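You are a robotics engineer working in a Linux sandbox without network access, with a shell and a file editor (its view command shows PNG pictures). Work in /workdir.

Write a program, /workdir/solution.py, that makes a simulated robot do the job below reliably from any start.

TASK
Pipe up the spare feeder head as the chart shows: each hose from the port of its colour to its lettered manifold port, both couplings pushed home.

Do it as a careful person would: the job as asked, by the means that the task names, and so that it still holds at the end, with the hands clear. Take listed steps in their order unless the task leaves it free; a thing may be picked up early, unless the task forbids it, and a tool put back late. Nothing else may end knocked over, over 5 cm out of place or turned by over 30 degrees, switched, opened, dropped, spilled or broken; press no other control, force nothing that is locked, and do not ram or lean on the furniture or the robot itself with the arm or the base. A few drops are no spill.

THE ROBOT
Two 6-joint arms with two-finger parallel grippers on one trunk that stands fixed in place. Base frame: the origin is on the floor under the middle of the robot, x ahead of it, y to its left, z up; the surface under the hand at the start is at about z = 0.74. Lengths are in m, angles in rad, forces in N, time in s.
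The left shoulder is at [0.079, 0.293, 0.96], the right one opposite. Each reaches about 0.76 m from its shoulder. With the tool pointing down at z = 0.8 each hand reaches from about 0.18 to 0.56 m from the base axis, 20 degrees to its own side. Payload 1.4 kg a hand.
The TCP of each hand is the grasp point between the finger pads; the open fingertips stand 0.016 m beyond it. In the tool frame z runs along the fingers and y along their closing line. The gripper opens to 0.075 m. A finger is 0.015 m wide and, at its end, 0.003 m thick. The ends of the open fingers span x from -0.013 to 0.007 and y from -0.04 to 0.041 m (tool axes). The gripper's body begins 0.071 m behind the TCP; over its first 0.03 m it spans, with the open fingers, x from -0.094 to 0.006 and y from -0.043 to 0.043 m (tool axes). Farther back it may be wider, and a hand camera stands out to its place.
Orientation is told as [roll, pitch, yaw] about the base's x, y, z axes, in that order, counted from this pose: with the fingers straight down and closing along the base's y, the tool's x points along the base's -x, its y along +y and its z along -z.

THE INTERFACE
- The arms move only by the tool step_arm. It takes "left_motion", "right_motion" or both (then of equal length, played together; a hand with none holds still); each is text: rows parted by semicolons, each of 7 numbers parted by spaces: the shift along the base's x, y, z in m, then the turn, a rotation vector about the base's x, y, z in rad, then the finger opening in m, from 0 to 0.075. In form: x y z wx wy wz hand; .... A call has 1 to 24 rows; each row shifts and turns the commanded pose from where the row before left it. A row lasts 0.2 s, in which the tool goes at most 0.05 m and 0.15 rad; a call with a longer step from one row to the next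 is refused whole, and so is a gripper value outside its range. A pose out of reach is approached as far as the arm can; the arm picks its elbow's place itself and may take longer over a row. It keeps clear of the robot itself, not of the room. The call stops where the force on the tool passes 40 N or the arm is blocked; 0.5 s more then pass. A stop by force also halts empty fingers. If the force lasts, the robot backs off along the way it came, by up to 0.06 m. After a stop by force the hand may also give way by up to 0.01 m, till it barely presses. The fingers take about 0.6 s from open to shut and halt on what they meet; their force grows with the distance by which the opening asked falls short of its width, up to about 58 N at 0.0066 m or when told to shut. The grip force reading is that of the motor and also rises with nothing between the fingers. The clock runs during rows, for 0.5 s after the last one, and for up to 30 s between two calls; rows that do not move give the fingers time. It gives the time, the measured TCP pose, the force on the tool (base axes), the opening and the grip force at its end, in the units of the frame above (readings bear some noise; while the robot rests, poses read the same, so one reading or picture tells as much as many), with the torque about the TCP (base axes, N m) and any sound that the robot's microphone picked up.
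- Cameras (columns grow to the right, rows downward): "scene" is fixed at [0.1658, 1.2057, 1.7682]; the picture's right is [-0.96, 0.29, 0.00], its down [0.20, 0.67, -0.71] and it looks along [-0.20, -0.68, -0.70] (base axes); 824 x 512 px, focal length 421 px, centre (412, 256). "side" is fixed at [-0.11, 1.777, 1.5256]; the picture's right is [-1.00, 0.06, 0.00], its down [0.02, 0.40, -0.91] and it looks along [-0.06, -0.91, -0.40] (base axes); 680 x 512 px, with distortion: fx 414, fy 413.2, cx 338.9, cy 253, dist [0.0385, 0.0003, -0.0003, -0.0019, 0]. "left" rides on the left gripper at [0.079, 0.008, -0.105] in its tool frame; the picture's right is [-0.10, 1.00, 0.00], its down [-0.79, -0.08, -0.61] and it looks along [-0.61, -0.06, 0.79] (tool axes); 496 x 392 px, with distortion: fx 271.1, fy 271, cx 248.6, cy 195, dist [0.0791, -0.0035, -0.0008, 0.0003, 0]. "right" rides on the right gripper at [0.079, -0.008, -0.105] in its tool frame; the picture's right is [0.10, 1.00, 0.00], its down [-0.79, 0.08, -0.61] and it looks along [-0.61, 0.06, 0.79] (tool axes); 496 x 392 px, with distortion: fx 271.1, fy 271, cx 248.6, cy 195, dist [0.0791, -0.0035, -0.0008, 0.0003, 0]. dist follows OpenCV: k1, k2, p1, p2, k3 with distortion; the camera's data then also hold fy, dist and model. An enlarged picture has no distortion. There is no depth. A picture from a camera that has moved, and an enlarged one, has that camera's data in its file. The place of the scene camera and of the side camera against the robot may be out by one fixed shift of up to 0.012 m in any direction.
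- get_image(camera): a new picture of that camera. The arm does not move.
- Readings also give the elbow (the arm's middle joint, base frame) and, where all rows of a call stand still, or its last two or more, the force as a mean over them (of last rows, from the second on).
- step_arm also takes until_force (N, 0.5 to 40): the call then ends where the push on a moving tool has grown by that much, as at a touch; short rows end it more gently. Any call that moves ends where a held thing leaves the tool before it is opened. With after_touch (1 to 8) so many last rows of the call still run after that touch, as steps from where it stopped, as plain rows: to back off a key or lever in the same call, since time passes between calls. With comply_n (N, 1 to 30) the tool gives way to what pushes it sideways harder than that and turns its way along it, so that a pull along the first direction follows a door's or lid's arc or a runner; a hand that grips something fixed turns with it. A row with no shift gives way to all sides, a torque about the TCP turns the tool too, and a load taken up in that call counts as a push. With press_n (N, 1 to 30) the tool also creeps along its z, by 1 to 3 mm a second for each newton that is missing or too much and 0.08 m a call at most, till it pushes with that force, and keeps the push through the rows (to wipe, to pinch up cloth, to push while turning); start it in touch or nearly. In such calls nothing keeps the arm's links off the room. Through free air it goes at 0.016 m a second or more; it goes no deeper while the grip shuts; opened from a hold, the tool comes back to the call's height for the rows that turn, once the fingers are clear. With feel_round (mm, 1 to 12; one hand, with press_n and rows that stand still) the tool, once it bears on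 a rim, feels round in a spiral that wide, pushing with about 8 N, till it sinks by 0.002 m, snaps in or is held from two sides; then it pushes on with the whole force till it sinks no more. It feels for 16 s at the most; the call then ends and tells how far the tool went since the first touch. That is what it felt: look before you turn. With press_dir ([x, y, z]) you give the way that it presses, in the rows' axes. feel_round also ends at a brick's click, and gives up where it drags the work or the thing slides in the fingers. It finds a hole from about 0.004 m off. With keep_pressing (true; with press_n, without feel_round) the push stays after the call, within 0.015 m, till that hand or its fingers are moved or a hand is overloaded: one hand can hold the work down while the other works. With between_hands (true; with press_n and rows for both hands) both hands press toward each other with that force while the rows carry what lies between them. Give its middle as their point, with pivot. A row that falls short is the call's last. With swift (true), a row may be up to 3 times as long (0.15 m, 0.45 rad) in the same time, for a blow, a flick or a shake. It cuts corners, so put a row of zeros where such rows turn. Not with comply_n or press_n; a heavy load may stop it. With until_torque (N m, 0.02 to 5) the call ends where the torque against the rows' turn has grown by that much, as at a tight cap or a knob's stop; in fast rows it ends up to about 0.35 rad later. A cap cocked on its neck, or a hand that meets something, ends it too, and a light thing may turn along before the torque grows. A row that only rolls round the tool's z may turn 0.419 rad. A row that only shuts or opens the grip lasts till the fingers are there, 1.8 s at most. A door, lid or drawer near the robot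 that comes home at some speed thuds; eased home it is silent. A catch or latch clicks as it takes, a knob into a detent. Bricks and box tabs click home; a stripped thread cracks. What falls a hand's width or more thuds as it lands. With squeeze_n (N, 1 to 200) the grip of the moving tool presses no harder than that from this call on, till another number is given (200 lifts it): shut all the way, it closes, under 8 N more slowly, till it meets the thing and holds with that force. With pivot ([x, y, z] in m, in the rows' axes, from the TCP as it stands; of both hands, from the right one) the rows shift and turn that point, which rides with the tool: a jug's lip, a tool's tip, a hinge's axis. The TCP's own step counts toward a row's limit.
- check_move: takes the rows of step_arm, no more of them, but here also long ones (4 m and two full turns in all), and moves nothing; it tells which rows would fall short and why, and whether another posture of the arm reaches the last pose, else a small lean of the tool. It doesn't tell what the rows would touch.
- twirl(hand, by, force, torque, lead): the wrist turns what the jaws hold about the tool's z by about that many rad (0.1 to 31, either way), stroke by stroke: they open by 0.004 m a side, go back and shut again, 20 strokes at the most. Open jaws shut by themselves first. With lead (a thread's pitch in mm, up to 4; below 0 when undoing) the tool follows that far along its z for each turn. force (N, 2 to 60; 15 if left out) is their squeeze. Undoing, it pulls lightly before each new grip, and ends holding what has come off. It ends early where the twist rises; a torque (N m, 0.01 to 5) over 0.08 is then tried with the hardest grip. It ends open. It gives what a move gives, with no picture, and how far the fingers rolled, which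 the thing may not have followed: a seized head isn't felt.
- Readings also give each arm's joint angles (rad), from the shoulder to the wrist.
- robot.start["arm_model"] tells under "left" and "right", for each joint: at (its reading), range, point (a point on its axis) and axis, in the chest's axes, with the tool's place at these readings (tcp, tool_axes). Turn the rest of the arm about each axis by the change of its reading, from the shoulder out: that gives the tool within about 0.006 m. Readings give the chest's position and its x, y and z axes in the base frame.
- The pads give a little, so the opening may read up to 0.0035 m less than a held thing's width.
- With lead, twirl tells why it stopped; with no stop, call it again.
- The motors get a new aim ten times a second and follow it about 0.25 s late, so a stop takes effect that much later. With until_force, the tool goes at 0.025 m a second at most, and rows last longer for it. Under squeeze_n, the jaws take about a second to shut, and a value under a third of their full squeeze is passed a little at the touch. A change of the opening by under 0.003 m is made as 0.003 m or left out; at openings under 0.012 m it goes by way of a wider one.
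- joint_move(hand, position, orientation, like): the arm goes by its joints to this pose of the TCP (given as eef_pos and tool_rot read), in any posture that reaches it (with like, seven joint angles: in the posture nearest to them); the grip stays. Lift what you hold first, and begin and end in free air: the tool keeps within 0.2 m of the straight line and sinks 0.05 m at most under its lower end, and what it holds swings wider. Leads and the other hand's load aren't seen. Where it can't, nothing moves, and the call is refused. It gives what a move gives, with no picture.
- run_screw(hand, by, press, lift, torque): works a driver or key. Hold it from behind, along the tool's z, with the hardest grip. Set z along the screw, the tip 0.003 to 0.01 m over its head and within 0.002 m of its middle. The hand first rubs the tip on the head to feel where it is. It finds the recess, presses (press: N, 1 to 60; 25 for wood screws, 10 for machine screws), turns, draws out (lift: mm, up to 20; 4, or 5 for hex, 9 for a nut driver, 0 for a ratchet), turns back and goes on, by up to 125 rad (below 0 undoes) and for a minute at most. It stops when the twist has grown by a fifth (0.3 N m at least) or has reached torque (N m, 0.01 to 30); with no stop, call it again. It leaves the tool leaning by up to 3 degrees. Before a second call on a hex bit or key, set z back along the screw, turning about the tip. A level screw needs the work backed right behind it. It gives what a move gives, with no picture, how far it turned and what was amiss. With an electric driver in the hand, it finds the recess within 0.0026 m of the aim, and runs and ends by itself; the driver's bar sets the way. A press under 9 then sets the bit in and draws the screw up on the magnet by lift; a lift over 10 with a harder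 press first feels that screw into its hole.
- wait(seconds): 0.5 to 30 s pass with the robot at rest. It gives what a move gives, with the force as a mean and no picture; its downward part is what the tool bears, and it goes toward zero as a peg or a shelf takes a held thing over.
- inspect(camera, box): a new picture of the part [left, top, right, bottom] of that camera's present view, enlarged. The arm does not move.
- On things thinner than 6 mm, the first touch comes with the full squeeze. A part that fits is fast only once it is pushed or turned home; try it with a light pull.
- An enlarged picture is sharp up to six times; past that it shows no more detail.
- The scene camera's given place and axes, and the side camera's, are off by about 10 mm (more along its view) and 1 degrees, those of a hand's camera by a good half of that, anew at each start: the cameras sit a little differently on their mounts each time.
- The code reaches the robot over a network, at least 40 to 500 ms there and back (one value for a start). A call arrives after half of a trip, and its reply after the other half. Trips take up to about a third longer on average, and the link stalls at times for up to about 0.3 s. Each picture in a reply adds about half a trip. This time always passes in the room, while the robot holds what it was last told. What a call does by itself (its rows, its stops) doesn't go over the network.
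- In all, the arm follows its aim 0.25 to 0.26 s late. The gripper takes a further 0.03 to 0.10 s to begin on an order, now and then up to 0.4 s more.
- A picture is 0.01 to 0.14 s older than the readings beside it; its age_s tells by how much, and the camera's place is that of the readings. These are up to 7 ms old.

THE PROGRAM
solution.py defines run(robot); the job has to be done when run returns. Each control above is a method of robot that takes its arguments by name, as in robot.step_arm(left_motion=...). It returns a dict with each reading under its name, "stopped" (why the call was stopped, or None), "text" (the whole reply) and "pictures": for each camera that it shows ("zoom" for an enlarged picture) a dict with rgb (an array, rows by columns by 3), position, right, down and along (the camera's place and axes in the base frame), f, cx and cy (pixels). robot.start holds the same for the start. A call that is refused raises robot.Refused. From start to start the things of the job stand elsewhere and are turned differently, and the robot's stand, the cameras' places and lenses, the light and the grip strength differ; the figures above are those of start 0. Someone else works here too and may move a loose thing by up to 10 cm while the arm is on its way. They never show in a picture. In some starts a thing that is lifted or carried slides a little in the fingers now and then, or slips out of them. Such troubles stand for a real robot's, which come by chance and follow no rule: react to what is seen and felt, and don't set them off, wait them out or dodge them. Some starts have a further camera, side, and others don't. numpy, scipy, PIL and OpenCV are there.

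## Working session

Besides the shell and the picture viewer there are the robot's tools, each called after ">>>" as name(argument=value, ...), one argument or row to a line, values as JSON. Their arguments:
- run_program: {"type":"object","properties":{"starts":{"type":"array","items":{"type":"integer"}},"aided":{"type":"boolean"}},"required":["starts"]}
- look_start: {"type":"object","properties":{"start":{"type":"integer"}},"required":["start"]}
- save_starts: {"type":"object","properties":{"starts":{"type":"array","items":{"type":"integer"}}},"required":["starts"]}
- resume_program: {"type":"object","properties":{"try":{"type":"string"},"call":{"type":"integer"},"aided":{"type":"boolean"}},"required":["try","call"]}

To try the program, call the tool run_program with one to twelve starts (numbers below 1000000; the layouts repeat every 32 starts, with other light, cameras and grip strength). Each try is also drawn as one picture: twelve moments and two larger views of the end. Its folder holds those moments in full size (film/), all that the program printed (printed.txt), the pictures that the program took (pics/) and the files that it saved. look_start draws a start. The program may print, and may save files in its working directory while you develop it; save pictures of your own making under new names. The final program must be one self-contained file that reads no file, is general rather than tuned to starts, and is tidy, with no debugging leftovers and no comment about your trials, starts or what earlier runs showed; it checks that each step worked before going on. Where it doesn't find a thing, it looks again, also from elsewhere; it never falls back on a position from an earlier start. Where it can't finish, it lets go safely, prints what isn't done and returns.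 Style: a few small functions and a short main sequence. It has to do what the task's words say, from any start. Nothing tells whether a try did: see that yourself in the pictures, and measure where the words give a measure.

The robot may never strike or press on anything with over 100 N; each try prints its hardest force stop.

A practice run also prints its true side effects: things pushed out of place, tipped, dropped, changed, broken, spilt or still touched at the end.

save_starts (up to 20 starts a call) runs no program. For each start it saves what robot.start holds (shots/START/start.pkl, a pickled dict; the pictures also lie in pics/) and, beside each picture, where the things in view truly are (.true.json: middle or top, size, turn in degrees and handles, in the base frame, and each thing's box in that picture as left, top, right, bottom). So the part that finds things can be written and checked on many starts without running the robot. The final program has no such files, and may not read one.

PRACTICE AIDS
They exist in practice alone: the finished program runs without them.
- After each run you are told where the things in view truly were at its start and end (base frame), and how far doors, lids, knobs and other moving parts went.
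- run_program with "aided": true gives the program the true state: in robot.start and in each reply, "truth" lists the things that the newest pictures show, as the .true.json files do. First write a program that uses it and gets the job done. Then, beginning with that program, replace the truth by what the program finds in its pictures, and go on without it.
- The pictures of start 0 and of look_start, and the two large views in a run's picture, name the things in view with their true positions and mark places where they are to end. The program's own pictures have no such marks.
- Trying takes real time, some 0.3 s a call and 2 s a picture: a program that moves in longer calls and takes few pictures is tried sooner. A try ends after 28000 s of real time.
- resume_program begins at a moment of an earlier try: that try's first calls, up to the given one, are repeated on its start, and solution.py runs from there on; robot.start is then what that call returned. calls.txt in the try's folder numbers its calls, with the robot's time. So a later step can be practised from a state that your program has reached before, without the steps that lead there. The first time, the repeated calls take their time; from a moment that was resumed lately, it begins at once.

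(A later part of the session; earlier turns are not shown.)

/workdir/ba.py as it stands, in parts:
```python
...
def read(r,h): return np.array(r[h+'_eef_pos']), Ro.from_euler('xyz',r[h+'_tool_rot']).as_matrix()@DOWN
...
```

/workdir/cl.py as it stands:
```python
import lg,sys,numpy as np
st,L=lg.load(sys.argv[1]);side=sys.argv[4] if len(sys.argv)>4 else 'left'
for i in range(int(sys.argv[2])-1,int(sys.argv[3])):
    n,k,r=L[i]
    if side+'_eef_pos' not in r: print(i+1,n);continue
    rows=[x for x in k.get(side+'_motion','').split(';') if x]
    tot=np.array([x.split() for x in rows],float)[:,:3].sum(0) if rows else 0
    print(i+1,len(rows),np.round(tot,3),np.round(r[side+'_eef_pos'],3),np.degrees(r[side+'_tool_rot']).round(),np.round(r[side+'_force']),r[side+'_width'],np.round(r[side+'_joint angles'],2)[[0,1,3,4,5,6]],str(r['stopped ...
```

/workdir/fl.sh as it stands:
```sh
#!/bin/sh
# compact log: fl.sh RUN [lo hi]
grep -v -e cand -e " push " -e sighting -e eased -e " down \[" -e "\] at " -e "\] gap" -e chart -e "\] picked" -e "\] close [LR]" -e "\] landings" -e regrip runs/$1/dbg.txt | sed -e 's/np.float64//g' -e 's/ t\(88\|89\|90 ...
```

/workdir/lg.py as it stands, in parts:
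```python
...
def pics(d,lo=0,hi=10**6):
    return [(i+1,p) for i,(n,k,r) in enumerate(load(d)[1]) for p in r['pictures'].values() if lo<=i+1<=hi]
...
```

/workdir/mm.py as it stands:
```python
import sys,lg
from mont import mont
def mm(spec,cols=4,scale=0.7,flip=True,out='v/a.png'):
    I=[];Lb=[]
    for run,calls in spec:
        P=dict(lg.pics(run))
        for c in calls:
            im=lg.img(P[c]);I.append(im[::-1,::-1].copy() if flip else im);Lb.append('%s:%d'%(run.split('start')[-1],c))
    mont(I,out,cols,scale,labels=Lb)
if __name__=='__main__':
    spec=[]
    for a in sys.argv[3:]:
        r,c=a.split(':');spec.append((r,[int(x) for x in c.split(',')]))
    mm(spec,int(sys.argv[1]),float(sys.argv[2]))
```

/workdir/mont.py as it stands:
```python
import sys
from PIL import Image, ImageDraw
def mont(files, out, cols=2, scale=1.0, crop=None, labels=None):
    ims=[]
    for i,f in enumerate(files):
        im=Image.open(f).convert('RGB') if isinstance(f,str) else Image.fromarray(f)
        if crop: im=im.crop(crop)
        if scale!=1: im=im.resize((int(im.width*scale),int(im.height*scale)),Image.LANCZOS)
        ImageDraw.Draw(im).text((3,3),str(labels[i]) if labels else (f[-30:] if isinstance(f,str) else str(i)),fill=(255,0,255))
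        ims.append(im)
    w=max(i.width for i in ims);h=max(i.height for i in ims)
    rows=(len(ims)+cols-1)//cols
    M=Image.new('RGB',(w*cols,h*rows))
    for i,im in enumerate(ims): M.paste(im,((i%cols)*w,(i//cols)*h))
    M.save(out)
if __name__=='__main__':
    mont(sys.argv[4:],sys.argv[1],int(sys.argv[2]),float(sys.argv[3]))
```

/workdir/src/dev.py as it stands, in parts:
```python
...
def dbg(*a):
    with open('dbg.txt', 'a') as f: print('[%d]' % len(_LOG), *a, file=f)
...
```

```bash
cd /workdir; sed -n '342,362p;484,507p;604,640p' runs/031_start17/dbg.txt | cut -c1-200; python cl.py 031_start17 461 478
```

```text
[466] sight fit 0.58 hold [-2.5  0.4 -0.6 -0.4  0.5  0. ]
[466] ring 0.57 [ 0.  -0.5  1.2]
[468] at [-6.8 -1.6  0.6] (0.446 -0.014 0.779 h179 t89)
[469] push 0 tip [-5.6 -1.6  0.4] depth -5.6 [-4.9  0.4  0.7] True 
[470] push 3 tip [-0.4 -3.8  2.8] depth -1.2 [-5.9  1.  -1. ] True 
[471] push 3 tip [ 0.7 -2.8  1.1] depth -0.1 [-7.9 -0.4 -0.5] True 
[472] push 6 tip [ 1.8 -2.7  1.1] depth 0.1 [-10.9  -0.2   1.8] True 
[473] push 9 tip [ 2.6 -2.   0.9] depth 0.2 [-14.4   0.3   2.6] True 
[474] push 12 tip [ 3.8 -2.   1.3] depth 0.6 [-15.7  -0.2   3. ] True 
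[475] eased [-1.5 -2.7 -0.1] in 0.7
[476] drawn 0.016  None
[478] sight fit 0.57 hold [-1.8  0.2 -1.  -0.1  0.3  0.3]
[478] ring 0.56 [ 0.5 -0.4  0.6]
[480] at [-7.8 -0.3  0.7] (0.447 -0.013 0.779 h179 t89)
[481] push 0 tip [-7.5 -0.2  0.6] depth -7.5 [-1.6 -0.4  0.4] True 
[482] push 3 tip [-1.6 -2.3  2.9] depth -2.4 [-2.3 -1.3 -0.6] True 
[483] push 3 tip [-0.5 -1.5  3.2] depth -1.3 [-7.3 -0.3  0.1] True 
[484] push 6 tip [ 0.6 -1.6  2.2] depth -1.0 [-8.6 -0.5  2. ] True 
[485] push 9 tip [ 1.7 -1.5  2.4] depth -0.7 [-11.4  -0.4   0. ] True 
[486] push 12 tip [ 2.7 -0.9  2.7] depth -0.6 [-16.3   1.4  -0.5] True 
[487] eased [-1.2 -2.2  1. ] in 0.7
[624] sight fit 0.65 hold [  1.8   2.8  -1.5 -24.5   1.8   0.9]
[624] ring 0.79 [ 0.3 -0.4  1.5]
[626] at [-8.9 -1.3 -1.6] (0.445 -0.015 0.779 h179 t89)
[627] push 0 tip [-8.1 -0.9 -1.8] depth -8.1 [-5.5  0.8 -0.8] True 
[628] push 3 tip [-2.8 -1.6 -0.8] depth -3.6 [-5.8 -0.3 -0.4] True 
[629] push 3 tip [-0.3 -2.4 -2.1] depth -1.1 [-6.1  0.2 -1. ] True 
[630] push 3 tip [-0.3 -2.2 -3.7] depth -1.1 [-8.7  0.3 -0.5] True 
[631] push 6 tip [ 0.9 -1.7 -4. ] depth -0.7 [-10.1   0.4  -0.3] True 
[632] push 9 tip [ 1.9 -1.5 -3.5] depth -0.6 [-9.7 -2.8  2.4] True 
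[633] push 12 tip [ 2.7 -1.4 -3.2] depth -0.6 [-15.7  -0.1  -1.8] True 
[634] eased [-0.6 -2.8 -0.6] in 0.5
[635] drawn 0.0166  None
[637] sight fit 0.65 hold [  1.8   2.9  -2.7 -24.9   1.8   0.5]
[637] ring 0.79 [-0.5 -0.2  0.8]
[639] at [-9.1  0.4 -0.4] (0.444 -0.012 0.778 h179 t89)
[640] push 0 tip [-7.1  0.4 -0.7] depth -7.1 [-4.2  0.9  0.2] True 
[641] push 0 tip [-5.2  0.4 -0.8] depth -5.2 [-5.1 -0.9  0.6] True 
[642] push 0 tip [-4.5  1.  -1.6] depth -4.5 [-4.9 -0.2  0.2] True 
[643] push 3 tip [-0.2 -1.5  0.1] depth -1.0 [-6.3  0.1 -0.1] True 
[644] push 3 tip [ 0.9 -1.1  0.1] depth 0.0 [-9.   0.3  0. ] True 
[645] push 6 tip [ 1.9 -0.6 -0.6] depth 0.2 [-10.8  -0.9   1.5] True 
[646] push 9 tip [ 2.7 -0.7 -0.6] depth 0.3 [-13.4  -0.1  -0.1] True 
[647] push 12 tip [ 3.9 -0.3 -0.2] depth 0.6 [-16.5  -0.4   2.1] True 
[648] eased [-1.  -1.4  0. ] in 0.6
[756] sight fit 0.64 hold [ 2.2 -2.8 -2.1 23.8  1.5 -0.3]
[756] ring 0.79 [-0.1 -0.   1. ]
[758] at [-10.5  -1.7   0.3] (0.443 -0.015 0.780 h178 t89)
[759] push 0 tip [-8.7 -0.6  0.3] depth -8.7 [-4.2  1.3  0. ] True 
[760] push 0 tip [-6.8 -0.4  0.1] depth -6.8 [-3.8  0.7 -1. ] True 
[761] push 0 tip [-5.1  0.3 -0. ] depth -5.1 [-3.9  0.7  0.1] True 
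[762] push 0 tip [-3.8  0.8 -0.1] depth -3.8 [-4.6  1.7  0.2] True 
[763] push 3 tip [0.6 0.6 0.8] depth -0.2 [-6.2  1.2 -0.5] True 
[764] push 3 tip [2.6 1.9 1.4] depth 1.8 [-6.7  1.3 -1.7] True 
[765] push 3 tip [3.1 1.8 1.3] depth 2.3 [-8.2  1.2  0.3] True 
[766] push 6 tip [5.4 2.2 1.1] depth 3.7 [-11.8   1.4   1.4] True 
[767] push 9 tip [9.2 2.1 1.6] depth 6.8 [-14.4   1.7   2.3] True 
[768] push 9 tip [9.6 2.5 1.7] depth 7.2 [-15.9   1.    0.8] True 
[769] push 12 tip [11.   2.7  1.8] depth 7.8 [-18.4   2.2   0.3] True 
[770] push 15 tip [11.9  2.7  2.2] depth 7.8 [-20.2   2.2   1.3] True 
[771] push 19 tip [12.2  3.1  1.7] depth 8.2 [-18.1   0.9   6.5] True 
[772] push 23 tip [12.7  2.6  2.5] depth 8.7 [-17.4   0.8   2.5] True 
[773] push 26 tip [-0.2  3.  -1.1] depth -0.2 [-4.6 -1.5  3.7] False 
[774] push 26 tip [ 1.7  2.  -1.4] depth 1.7 [-5.1  0.4  3.1] False 
[775] push 26 tip [ 4.1  1.8 -1.4] depth 4.1 [-4.3 -1.1  3.2] False 
[776] push 26 tip [ 5.1  1.6 -1.5] depth 5.1 [-4.3 -0.9  3. ] False 
[777] eased [-5.2 -0.6  5.9] in 2.8
[779] regrip (0.460 -0.012 0.779 h179 t92) None
[781] push 15 tip [13.2  1.6  0.5] depth 9.2 [-16.4   3.2  -0.7] True 
[782] push 15 tip [13.6  1.6  0.6] depth 9.6 [-16.8   3.4  -1.3] True 
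[783] push 19 tip [14.4  1.7  0.7] depth 10.4 [-14.    0.5   2.5] True 
[784] push 23 tip [14.9  1.5  1.2] depth 10.9 [-13.4   0.4  -0.6] True 
[785] push 26 tip [15.4  1.6  0.5] depth 11.4 [-14.9   0.9   4.5] True 
[786] push 26 tip [15.7  1.5  1.4] depth 11.6 [-12.5  -0.8  -2.3] True 
[787] eased [-1.8  1.2 -0.7] in 4.2
[788] drawn 0.017  None
[788] spot [-0.16 -0.31 -0.03] -75.0 0.57
[789] set down True 0.017 None (0.316 -0.119 12 h106 t91) (0.467 0.083 40 h-180 t90)
[793] regrip (0.467 0.083 0.780 h-180 t90) None
[795] drawn 0.016 pop None
[795] unplugged 0.016 pop None
[795] landings {-1: (0.05, 0.75), 1: (0.37, 1.0)}
461 11 [ 0.     0.    -0.022] [ 0.36  -0.065  0.761] [ -4. -30. -49.] [-0. -1.  4.] 0.0336 [0.86 0.74 1.77 0.1  1.51 0.01] stopped in row 6 (left hand): the force on the tool changed  
462 4 [-0.002  0.002 -0.   ] [ 0.359 -0.064  0.761] [ -4. -30. -49.] [ 1. -0.  0.] 0.0336 [0.86 0.74 1.78 0.09 1.51 0.01]  
463 2 [0. 0. 0.] [ 0.359 -0.064  0.761] [ -4. -30. -49.] [-1.  0.  2.] 0.016 [0.86 0.74 1.78 0.09 1.5  0.  ]  
464 19 [0.029 0.05  0.028] [ 0.383 -0.011  0.787] [ -3. -29.   5.] [-2.  1.  1.] 0.016 [0.83 0.67 1.75 0.36 1.93 0.84]  
465 7 [ 0.019 -0.003  0.002] [ 0.405 -0.015  0.788] [ -3. -30.   6.] [-2.  2.  2.] 0.016 [0.8  0.71 1.68 0.36 1.93 0.82]  
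466 inspect
467 7 [0.017 0.    0.002] [ 0.419 -0.018  0.789] [ -5. -29.   6.] [-3.  2.  1.] 0.016 [0.77 0.74 1.63 0.37 1.89 0.78]  
468 8 [0.009 0.003 0.001] [ 0.425 -0.016  0.79 ] [ -4. -28.   6.] [-4.  1. -0.] 0.016 [0.76 0.75 1.59 0.4  1.88 0.78]  
469 1 [ 0.002 -0.    -0.   ] [ 0.427 -0.016  0.79 ] [ -4. -28.   6.] [-5.  0.  1.] 0.016 [0.76 0.76 1.58 0.41 1.88 0.77]  
470 2 [ 0.012 -0.003  0.005] [ 0.432 -0.018  0.792] [ -5. -29.   6.] [-6.  1. -1.] 0.016 [0.75 0.76 1.57 0.4  1.89 0.77]  
471 1 [ 0.004  0.    -0.   ] [ 0.433 -0.017  0.791] [ -4. -28.   6.] [-8. -0. -0.] 0.016 [0.75 0.77 1.55 0.42 1.88 0.76]  
472 2 [ 0.012 -0.002  0.005] [ 0.434 -0.017  0.791] [ -4. -28.   5.] [-11.  -0.   2.] 0.016 [0.75 0.78 1.54 0.43 1.88 0.76]  
473 2 [ 0.011 -0.002  0.006] [ 0.435 -0.016  0.791] [ -4. -28.   5.] [-14.   0.   3.] 0.016 [0.74 0.78 1.54 0.42 1.88 0.75]  
474 2 [ 0.01  -0.002  0.007] [ 0.436 -0.016  0.791] [ -4. -28.   5.] [-16.  -0.   3.] 0.016 [0.74 0.78 1.54 0.42 1.88 0.75]  
475 5 [-0.045  0.009 -0.022] [ 0.429 -0.015  0.788] [ -4. -28.   5.] [-2. -3. -0.] 0.016 [0.75 0.77 1.56 0.42 1.87 0.76]  
476 11 [-0.05  0.    0.  ] [ 0.393 -0.016  0.791] [ -5. -30.   7.] [1. 1. 0.] 0.016 [0.82 0.66 1.75 0.32 1.93 0.84]  
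477 5 [ 0.007  0.001 -0.002] [ 0.401 -0.015  0.791] [ -4. -30.   7.] [-1.  1.  1.] 0.016 [0.81 0.69 1.7  0.36 1.93 0.83]  
478 inspect
```

```bash
cd /workdir; ls runs/031_start17 runs/031_start17/film; python mm.py 3 1.0 031_start17:451,457,466,534,544,614,624,703,844
```

```text
runs/031_start17:
calls.txt
dbg.txt
film
film.png
log.pkl
pics
printed.txt
solution.py

runs/031_start17/film:
00_0s.png
01_65s.png
02_111s.png
03_179s.png
04_289s.png
05_404s.png
06_631s.png
07_823s.png
08_1019s.png
09_1257s.png
10_1472s.png
11_1788s.pngTraceback (most recent call last):
  File "/workdir/mm.py", line 14, in <module>
    mm(spec,int(sys.argv[1]),float(sys.argv[2]))
    ~~^^^^^^^^^^^^^^^^^^^^^^^^^^^^^^^^^^^^^^^^^^
  File "/workdir/mm.py", line 8, in mm
    im=lg.img(P[c]);I.append(im[::-1,::-1].copy() if flip else im);Lb.append('%s:%d'%(run.split('start')[-1],c))
              ~^^^
KeyError: 457
```

```bash
cd /workdir; python - <<'E'
import lg
P=[c for c,_ in lg.pics('031_start17')]
print([c for c in P if c>430])
E
```

```text
[433, 451, 455, 458, 466, 478, 490, 503, 517, 534, 536, 544, 557, 571, 584, 598, 614, 616, 624, 637, 651, 664, 676, 693, 695, 703, 716, 731, 744, 756, 803, 805, 817, 834, 836, 844, 856, 868, 880, 894]
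```

```bash
cd /workdir; python mm.py 4 0.9 031_start17:451,458,466,534,536,544,614,616,624,703,834,844
```

```text
(no output)
```

View /workdir/v/a.png

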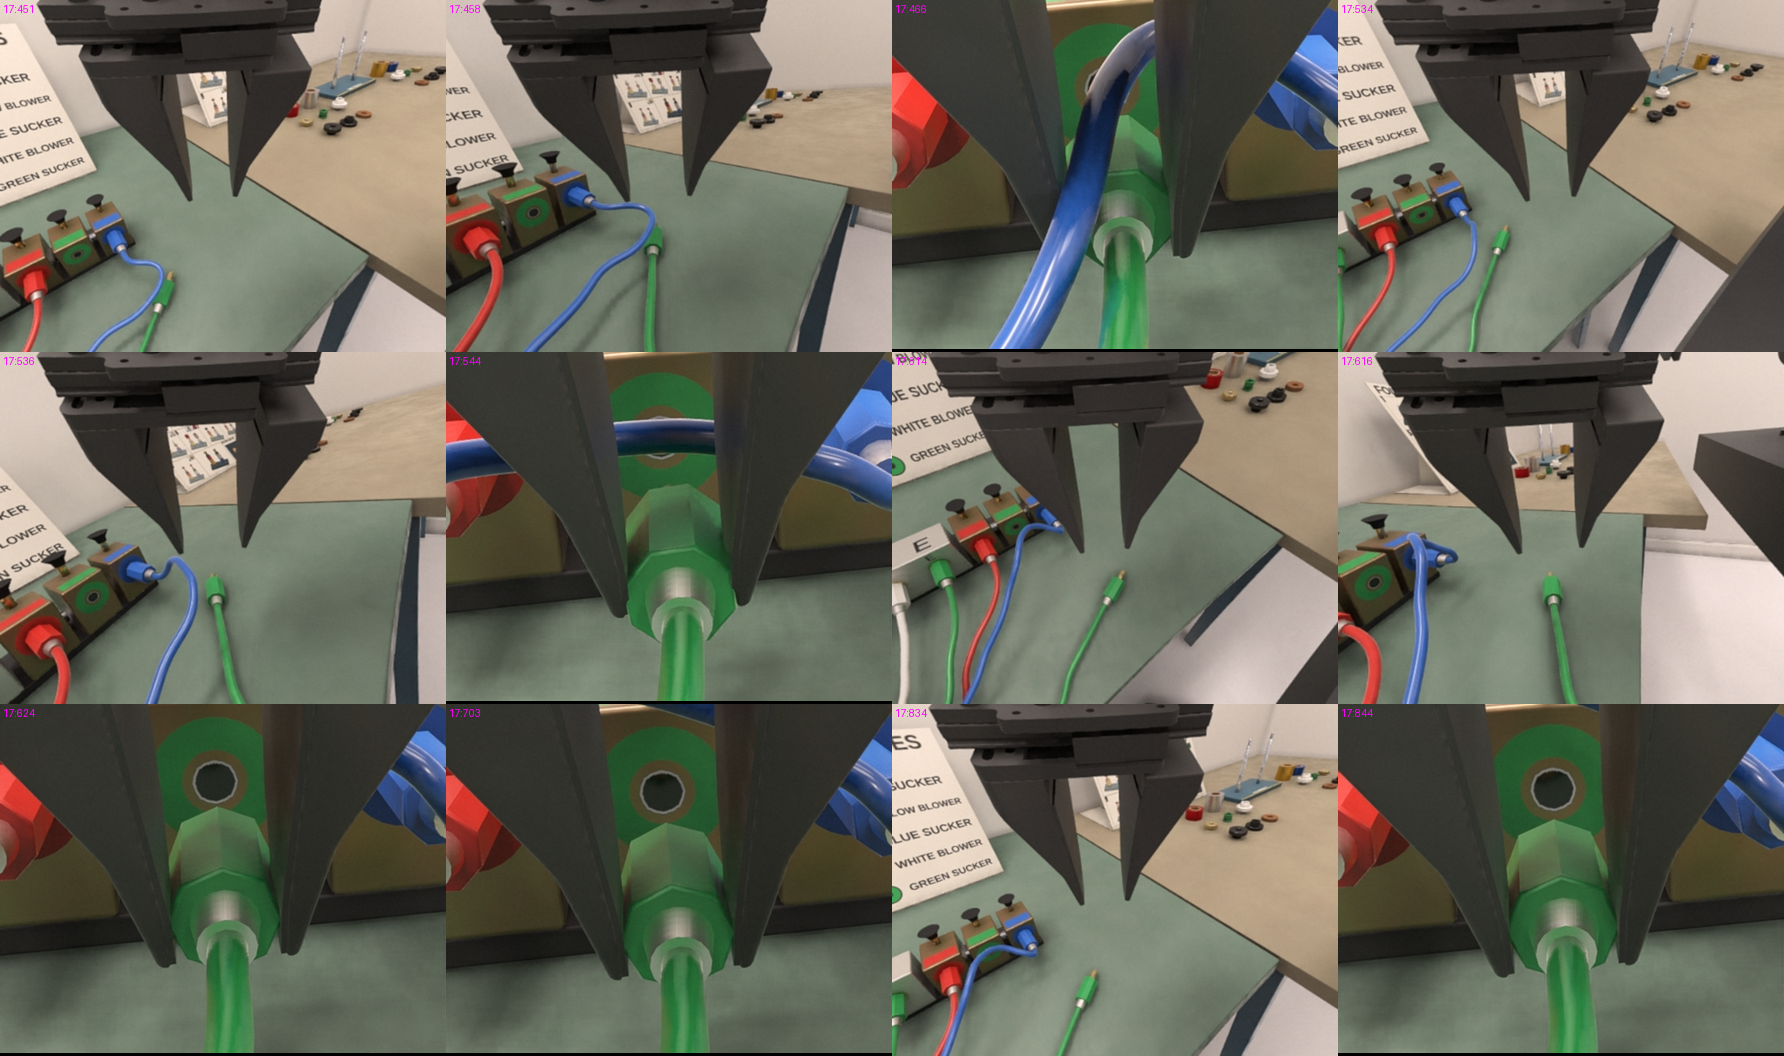

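```bash
cd /workdir; python - <<'E'
from PIL import Image
im=Image.open('runs/031_start17/film.png');print(im.size)
for f in ['06_631s','07_823s']:
    i=Image.open('runs/031_start17/film/%s.png'%f);print(i.size)
E
python mm.py 3 1.2 031_start17:355,357,397,419,421,803
```

```text
(1280, 1000)
(640, 400)
(640, 400)
```

View /workdir/v/a.png

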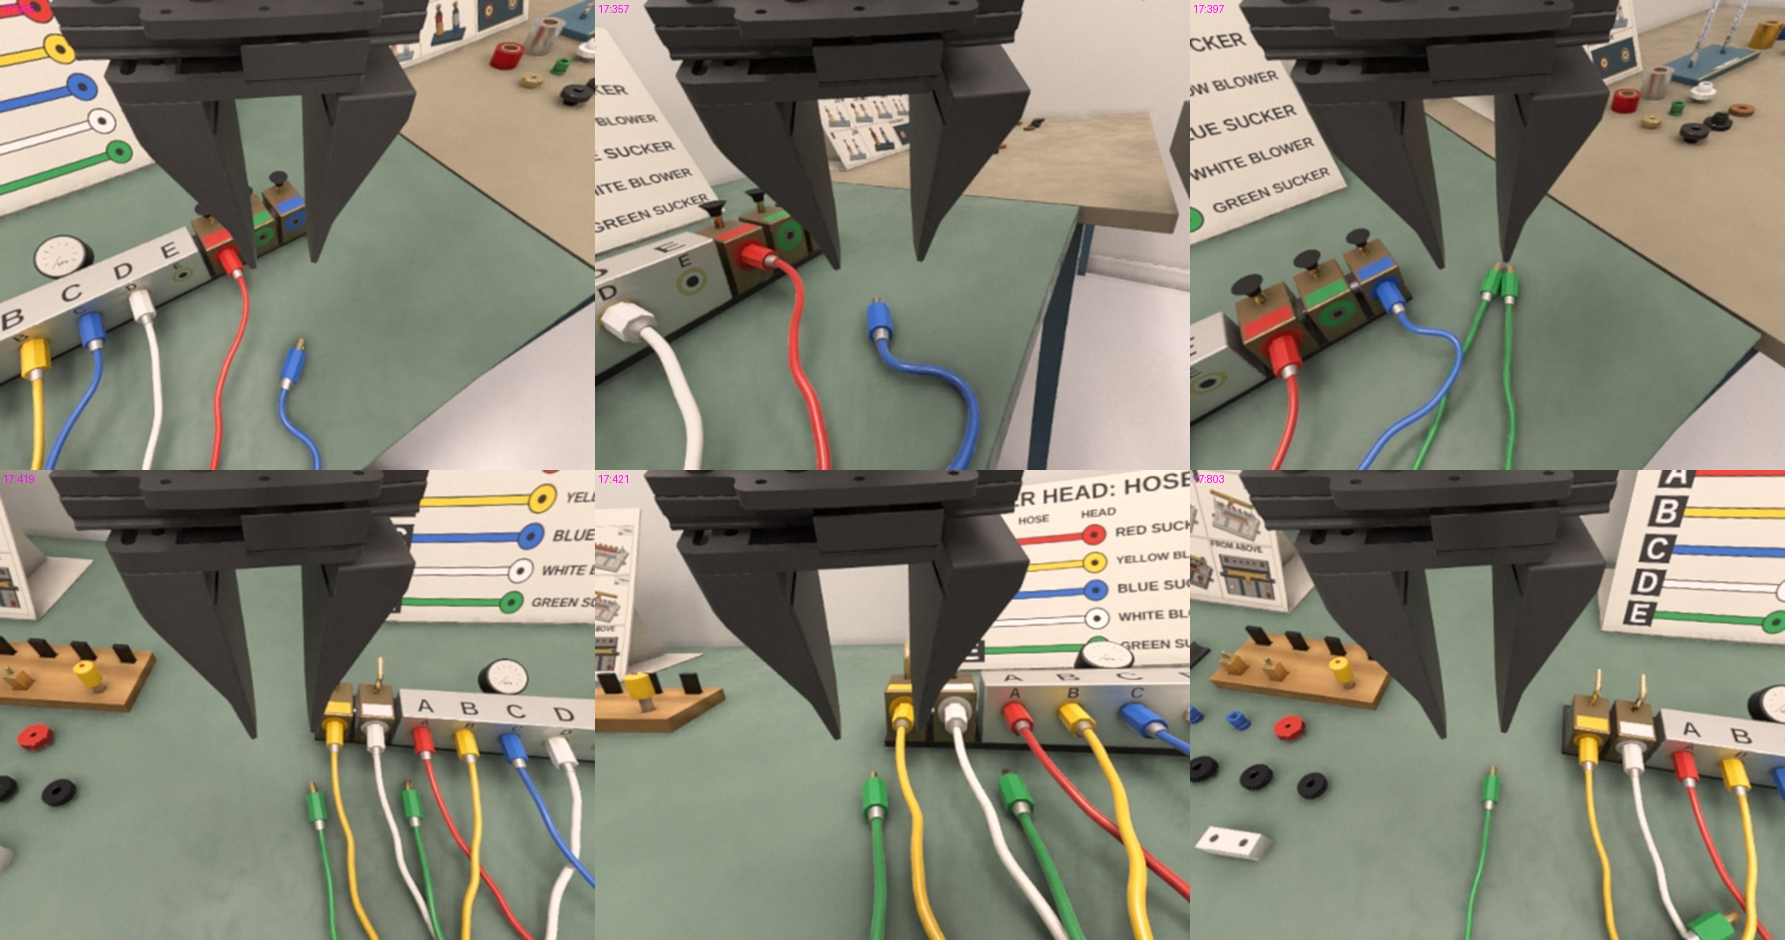

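```bash
cd /workdir; ./fl.sh 031_start20 290 400; python - <<'E'
import lg
P=[c for c,_ in lg.pics('031_start20')]
print([c for c in P if 290<c<400])
E
```

```text
[295] find yellow R c1.44 s.090 [.578 -.127] h-26 +1 (.656 -.107 9 h-38) (.626 -.171 9 h-43 t93)
[297] a [0 0 0.] [0 0.]
[302] spot [-.14 -.38 -.03] -75.0 .33
[306] set down True .0051 None (.444 -.173 11 h-48 t95) (.356 -.185 18 h-66 t99)
[312] find yellow L c.00 s.025 [.443 -.169] h-31 +1 PLUG (.444 -.173 10 h-47 t94) (.349 -.193 11 h-73 t98)
[314] near 1.22 .77 [-1 -3 1.]
[314] a [0 0 0.] [0 0.]
[319] spread .75 [.4005 .3963]
[326] sight fit .68 hold [3.3 .8 -2.4 -9 4.3 .2]
[326] ring .75 [-.6 1.4 2 ]
[343] find yellow None (.467 .218 40 h12) (.272 .210 -193 h-61 t26)
[345] find yellow None (.467 .218 40 h12) (.272 .210 -193 h-61 t26)
[347] find yellow None (.467 .218 40 h12) (.272 .210 -193 h-61 t26)
[351] drawn .0159 pop None
[351] unplugged .0159 pop None
[351] spot [-.08 .16 -.03] -15.0 .74
[355] set down True .0159 None (.386 .333 16 h-66 t93) (.310 .611 12 h-78 t74)
[359] find yellow L c1.39 s.025 [.313 .355] h-108 -1 (.298 .339 11 h-127 t96) (.239 .496 10 h-172 t95)
[361] near 1.22 .77 [2 -3 0.]
[361] a [0 -0 0.] [.1 0 ]
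[366] spot [-.11 -.17 -.03] 3.0 .72
[371] set down True .0168 None (.354 -.005 18 h2 t98) (.152 -.013 -303 h-146 t24)
[375] find yellow None (.141 .176 -683 h-67 t80) (.252 .149 -724 h-110 t56)
[378] find yellow None (.141 .176 -683 h-67 t80) (.252 .149 -724 h-110 t56)
[381] find yellow None (.141 .176 -683 h-67 t80) (.252 .149 -724 h-110 t56)
[384] find yellow None (.141 .176 -683 h-67 t80) (.252 .149 -724 h-110 t56)
[387] find yellow None (.141 .176 -683 h-67 t80) (.252 .149 -724 h-110 t56)
[389] find yellow None (.141 .176 -683 h-67 t80) (.252 .149 -724 h-110 t56)
[391] find yellow None (.141 .176 -683 h-67 t80) (.252 .149 -724 h-110 t56)
[393] find yellow None (.141 .176 -683 h-67 t80) (.252 .149 -724 h-110 t56)
[395] find blue L c1.32 s.072 [.64 .085] h-73 -1 (.651 .032 8 h-68) (.595 .009 8 h-68)
[397] a [0 0 0.] [0 0.]
[295, 297, 312, 314, 326, 343, 345, 347, 359, 361, 375, 378, 381, 384, 387, 389, 391, 393, 395, 397]
```

```bash
cd /workdir; python mm.py 4 0.9 031_start20:312,314,326,343,345,347,359,361; python cl.py 031_start20 319 327;  python cl.py 031_start20 350 372
```

```text
319 2 [0. 0. 0.] [ 0.434 -0.159  0.754] [  1. -27. -30.] [-2.  2. -0.] 0.0165 [0.91 1.32 0.63 0.74 1.75 0.34]  
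320 24 [0.038 0.039 0.513] [ 0.471 -0.12   1.263] [  1. -84. -46.] [ 2. -2.  1.] 0.0165 [ 0.8   0.47  0.77  0.43  1.57 -0.  ]  
321 24 [ 0.011  0.55  -0.001] [0.482 0.43  1.264] [  1. -62.  18.] [ 0. -0.  1.] 0.0165 [-0.29  0.3   0.57  1.18  1.6   0.01]  
322 2 [-0.001  0.002 -0.   ] [0.481 0.431 1.264] [  1. -62.  18.] [-0.  0.  0.] 0.0165 [-0.29  0.31  0.56  1.18  1.6   0.01]  
323 24 [-0.057 -0.158 -0.407] [0.421 0.272 0.859] [ -0. -31.   4.] [-0.  0. -0.] 0.0165 [0.1  0.16 2.21 0.23 1.65 0.14]  
324 9 [-0.032 -0.053 -0.077] [0.39  0.22  0.782] [  0. -26.  -1.] [1. 0. 1.] 0.0165 [0.26 0.35 2.33 0.02 1.68 0.22]  
325 6 [ 0.016 -0.    -0.002] [0.403 0.22  0.779] [  1. -26.  -1.] [-2. -1.  0.] 0.0165 [0.26 0.39 2.26 0.05 1.69 0.22]  
326 inspect
327 8 [0.027 0.001 0.003] [0.427 0.22  0.782] [  0. -22.   1.] [-3.  1. -0.] 0.0165 [0.23 0.49 2.07 0.22 1.66 0.22]  
350 2 [0. 0. 0.] [0.449 0.219 0.78 ] [  0. -27.  -0.] [-2.  0.  2.] 0.0162 [0.23 0.51 2.07 0.11 1.68 0.2 ]  
351 21 [-0.05  0.    0.  ] [0.393 0.216 0.778] [ -1. -25.  -0.] [-2. -1.  0.] 0.0159 [0.26 0.38 2.3  0.04 1.66 0.24]  pop
352 24 [0.046 0.028 0.488] [0.442 0.249 1.265] [ -5. -59.   5.] [1. 1. 0.] 0.0159 [0.18 0.15 0.7  1.27 1.71 0.13]  
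353 15 [0.072 0.257 0.002] [0.514 0.505 1.268] [-11. -79.  10.] [-1.  0. -0.] 0.0159 [-0.62  0.25  0.96  0.6   0.94 -0.1 ]  
354 24 [-0.158 -0.142 -0.45 ] [0.358 0.361 0.822] [ -3. -30. -13.] [ 0. -0.  1.] 0.0159 [-0.3   0.11  2.43  0.18  1.26 -0.48]  
355 8 [ 0.012 -0.025 -0.065] [0.368 0.336 0.756] [ -3. -28. -15.] [0. 0. 1.] 0.0159 [-0.19  0.37  2.46 -0.11  1.32 -0.42]  
356 2 [0. 0. 0.] [0.368 0.336 0.756] [ -2. -28. -16.] [-1.  0. -0.] 0.0321 [-0.19  0.37  2.46 -0.11  1.33 -0.42]  
357 7 [0.002 0.    0.071] [0.373 0.337 0.826] [ -2. -28. -15.] [ 1. -1. -1.] 0.0621 [-0.19  0.14  2.36  0.22  1.33 -0.41]  
358 15 [-0.051  0.     0.155] [0.321 0.337 0.982] [-1.  3.  4.] [-0.  0. -0.] 0.024 [-0.14  0.19  1.62  1.39  1.56 -0.06]  
359 get_image
360 20 [-0.02   0.018 -0.117] [0.299 0.356 0.865] [  -3.   -2. -106.] [-1. -0.  0.] 0.0342 [-0.07  0.    2.3   0.91  1.56 -1.93]  
361 get_image
362 7 [-0.    -0.01  -0.072] [0.3   0.346 0.793] [  -3.   -2. -108.] [0. 0. 0.] 0.0342 [-0.02  0.19  2.44  0.57  1.56 -1.9 ]  
363 7 [-0.002  0.001 -0.031] [0.298 0.347 0.761] [  -3.   -2. -107.] [-0. -1.  1.] 0.0342 [-0.03  0.31  2.48  0.42  1.56 -1.9 ]  
364 11 [ 0.     0.    -0.022] [0.298 0.347 0.752] [  -3.   -2. -107.] [ 1. -1.  2.] 0.0342 [-0.03  0.34  2.49  0.38  1.56 -1.9 ] stopped in row 7 (left hand): the force on the tool changed  
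365 4 [ 0.  0. -0.] [0.298 0.347 0.752] [  -3.   -2. -107.] [-0.  0.  0.] 0.0342 [-0.03  0.35  2.48  0.38  1.56 -1.9 ]  
366 2 [0. 0. 0.] [0.298 0.347 0.752] [  -4.   -2. -107.] [-0.  0.  3.] 0.0168 [-0.03  0.35  2.48  0.38  1.56 -1.9 ]  
367 24 [ 0.01  -0.001  0.274] [0.309 0.345 1.025] [ -0. -41.  11.] [-1.  0. -2.] 0.0168 [-0.18 -0.56  2.16  0.82  1.57  0.  ]  
368 24 [ 0.223 -0.203  0.265] [0.53  0.144 1.288] [ -0. -80. -18.] [-2.  0. -2.] 0.0168 [0.32 0.17 0.98 0.59 1.57 0.  ]  
369 15 [-0.001 -0.276 -0.024] [ 0.531 -0.133  1.264] [-179.  -79.  137.] [-0.  1. -2.] 0.0168 [ 0.74  0.53  0.98 -0.13  1.57  0.  ]  
370 24 [-0.164  0.071 -0.4  ] [ 0.368 -0.064  0.87 ] [-10.  -9.   4.] [ 0.  0. -0.] 0.0168 [0.8  0.74 1.24 0.92 1.58 0.85]  
371 12 [-0.016  0.06  -0.106] [ 0.349 -0.002  0.763] [ 3.  0. 30.] [-1.  1.  1.] 0.0168 [0.71 0.88 1.45 0.86 1.59 1.23]  
372 2 [0. 0. 0.] [ 0.35  -0.002  0.763] [ 3.  0. 30.] [-2.  0.  0.] 0.033 [0.71 0.88 1.44 0.86 1.58 1.23]  thud
```

View /workdir/v/a.png

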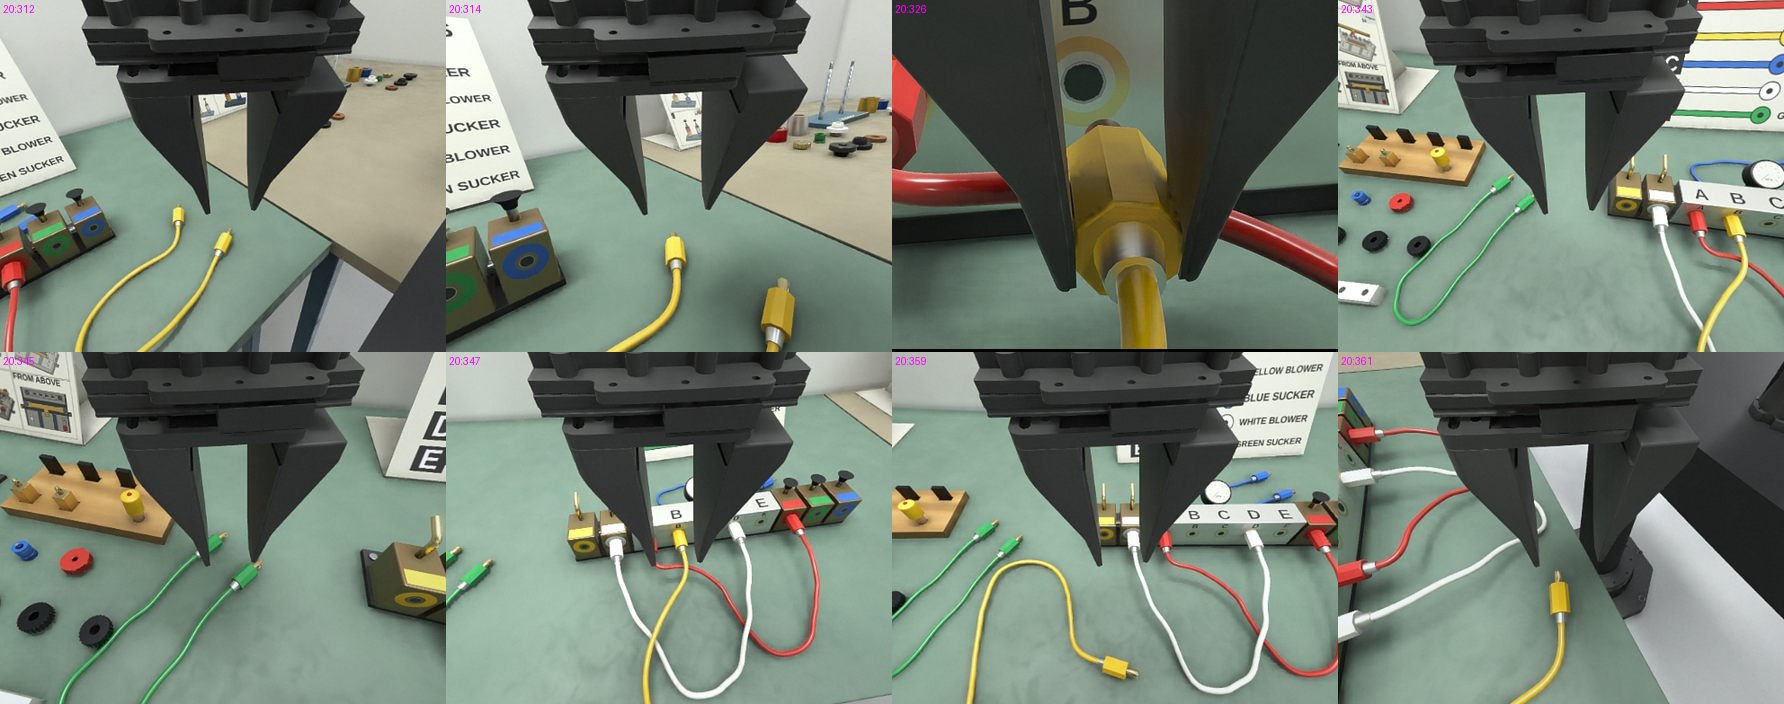

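```bash
cd /workdir; cat > t40.py <<'E'
import re,sys,glob,numpy as np
# every carry: grasp, spot/spread and where the two ends lay at the next look
pat=re.compile(r'\((-?[\d.]+) (-?[\d.]+) (-?\d+) h(-?\d+) t(-?\d+)\)')
for run in sorted(glob.glob('runs/%s_start*'%sys.argv[1])):
    L=open(run+'/dbg.txt').read().splitlines()
    close=None;pend=None
    for l in L:
        n=l.split(']')[0][1:]
        if '] close' in l: close=l.split('close ')[1]
        if '] picked' in l: picked=pat.findall(l)
        if '] spread' in l: pend=('P',l.split('spread ')[1],n,close,picked)
        if '] spot' in l and not (pend and pend[0]=='P' and int(n)-int(pend[2])<3): pend=('T',l.split('spot ')[1],n,close,picked)
        if '] find' in l and pend:
            now=pat.findall(l)
            c=pend[3].split()
            m=re.search(r's([\d.]+) \[(.*?)\] h(-?\d+) z\[(.*?)\] side(\S+)',pend[3])
            if m and len(now)==2:
                xs=min(float(a[0]) for a in now)
                if xs<float(sys.argv[2]):
                    print(run[-2:],pend[2],pend[0],pend[1],c[0],'s',m[1],'h',m[3],'z',m[4],'side',m[5],'before',*[' '.join(a)+';' for a in pend[4]],'after',*[' '.join(a)+';' for a in now])
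            pend=None
E
python t40.py 031 9 | wc -l; python t40.py 031 0.325 | sed 's/  */ /g; s/0\././g'
```

```text
175
17 298 T [-.05 .16 -.03] -.0 3.37 L s .054 h -85 z .6 -. side +1 before .663 .166 8 -101 90; .595 .181 9 -115 90; after .321 .284 11 150 99; .387 .325 19 155 87;
20 319 P .75 [.4005 .3963] L s .025 h -30 z .5 . side +1 before .442 -.174 11 -55 95; .347 -.194 11 -75 98; after .467 .218 40 12 89; .272 .210 -193 -61 26;
20 351 T [-.08 .16 -.03] -15.0 .74 L s .025 h -30 z .5 . side +1 before .442 -.174 11 -55 95; .347 -.194 11 -75 98; after .298 .339 11 -127 96; .239 .496 10 -172 95;
20 366 T [-.11 -.17 -.03] 3.0 .72 L s .025 h -108 z -. -. side -1 before .297 .340 11 -126 95; .239 .496 10 -172 95; after .141 .176 -683 -67 80; .252 .149 -724 -110 56;
23 312 T [-.16 -.22 -.03] -76.0 .27 L s .025 h -45 z . .2 side +1 before .467 .122 40 1 89; .397 -.044 9 -43 90; after .467 .122 40 0 89; .322 -.083 9 -71 90;
23 402 T [-.16 -.31 -.03] -76.0 .31 L s .054 h -33 z .5 -. side +1 before .467 .032 40 0 90; .414 -.131 10 -34 97; after .467 .032 40 0 90; .322 -.171 9 -70 90;
28 180 T [-.16 .18 -.03] 74.0 .15 L s .025 h 53 z .5 . side -1 before .374 .310 9 52 90; .467 .128 40 0 91; after .321 .334 9 70 90; .467 .128 40 0 91;
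31 154 T [-.14 -.41 -.03] -61.0 .25 R s .108 h 44 z .5 .2 side +1 before .616 .004 8 35 90; .649 -.045 8 36 90; after .382 -.189 9 -65 91; .318 -.223 9 -69 90;
31 516 T [-.16 -.01 -.03] -61.0 .81 L s .054 h -34 z .5 -. side +1 before .405 .061 16 145 58; .466 .263 41 -179 89; after .299 .138 16 111 56; .466 .263 40 -179 89;
31 559 T [-.11 -.29 -.03] 29.0 .76 L s .025 h -7 z .5 -. side -1 before .375 .273 16 148 56; .410 .446 13 -171 67; after .287 -.341 10 -86 93; .301 -.288 9 -34 90;
31 589 T [-.14 -.41 -.03] -76.0 .64 R s .025 h -64 z .5 -. side +1 before .284 -.341 9 -107 93; .299 -.289 9 -33 89; after .264 -.178 9 -165 90; .327 .045 11 69 97;
31 607 P 1.0 [.3905 .0623] L s .025 h -167 z .5 .2 side -1 before .263 -.174 10 -164 92; .326 .045 11 69 97; after .467 .262 40 0 89; .318 .039 12 -175 72;
36 208 T [-.14 -.38 -.03] -76.0 .15 L s .108 h 26 z .5 -. side +1 before .487 .479 9 -12 91; .486 .505 10 23 83; after .347 -.143 8 -95 90; .324 -.149 8 -83 90;
47 108 T [-.08 .01 -.03] -15.0 .0 L s .054 h 17 z .5 -. side -1 before .467 .262 40 -180 91; .455 .301 8 153 90; after .467 .262 40 -179 91; .312 .344 8 -131 90;
47 150 T [-.14 -.41 -.03] -75.0 .23 R s .054 h 13 z .5 . side +1 before .544 -.150 8 12 90; .557 -.208 9 12 90; after .276 -.076 -246 55 10; .409 -.157 9 -112 90;
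47 249 T [-.11 -.41 -.03] -6.0 .12 R s .126 h -176 z -.3 -.2 side +1 before .615 -.016 9 2 91; .628 -.080 11 4 98; after .369 -.090 10 46 93; .297 -.080 9 114 90;
47 422 T [-.02 .25 -.03] 45.0 4.16 L s .072 h -32 z .6 . side +1 before .423 -.155 12 145 70; .440 -.140 10 111 84; after .439 .412 12 -141 72; .293 .496 10 -110 82;
```

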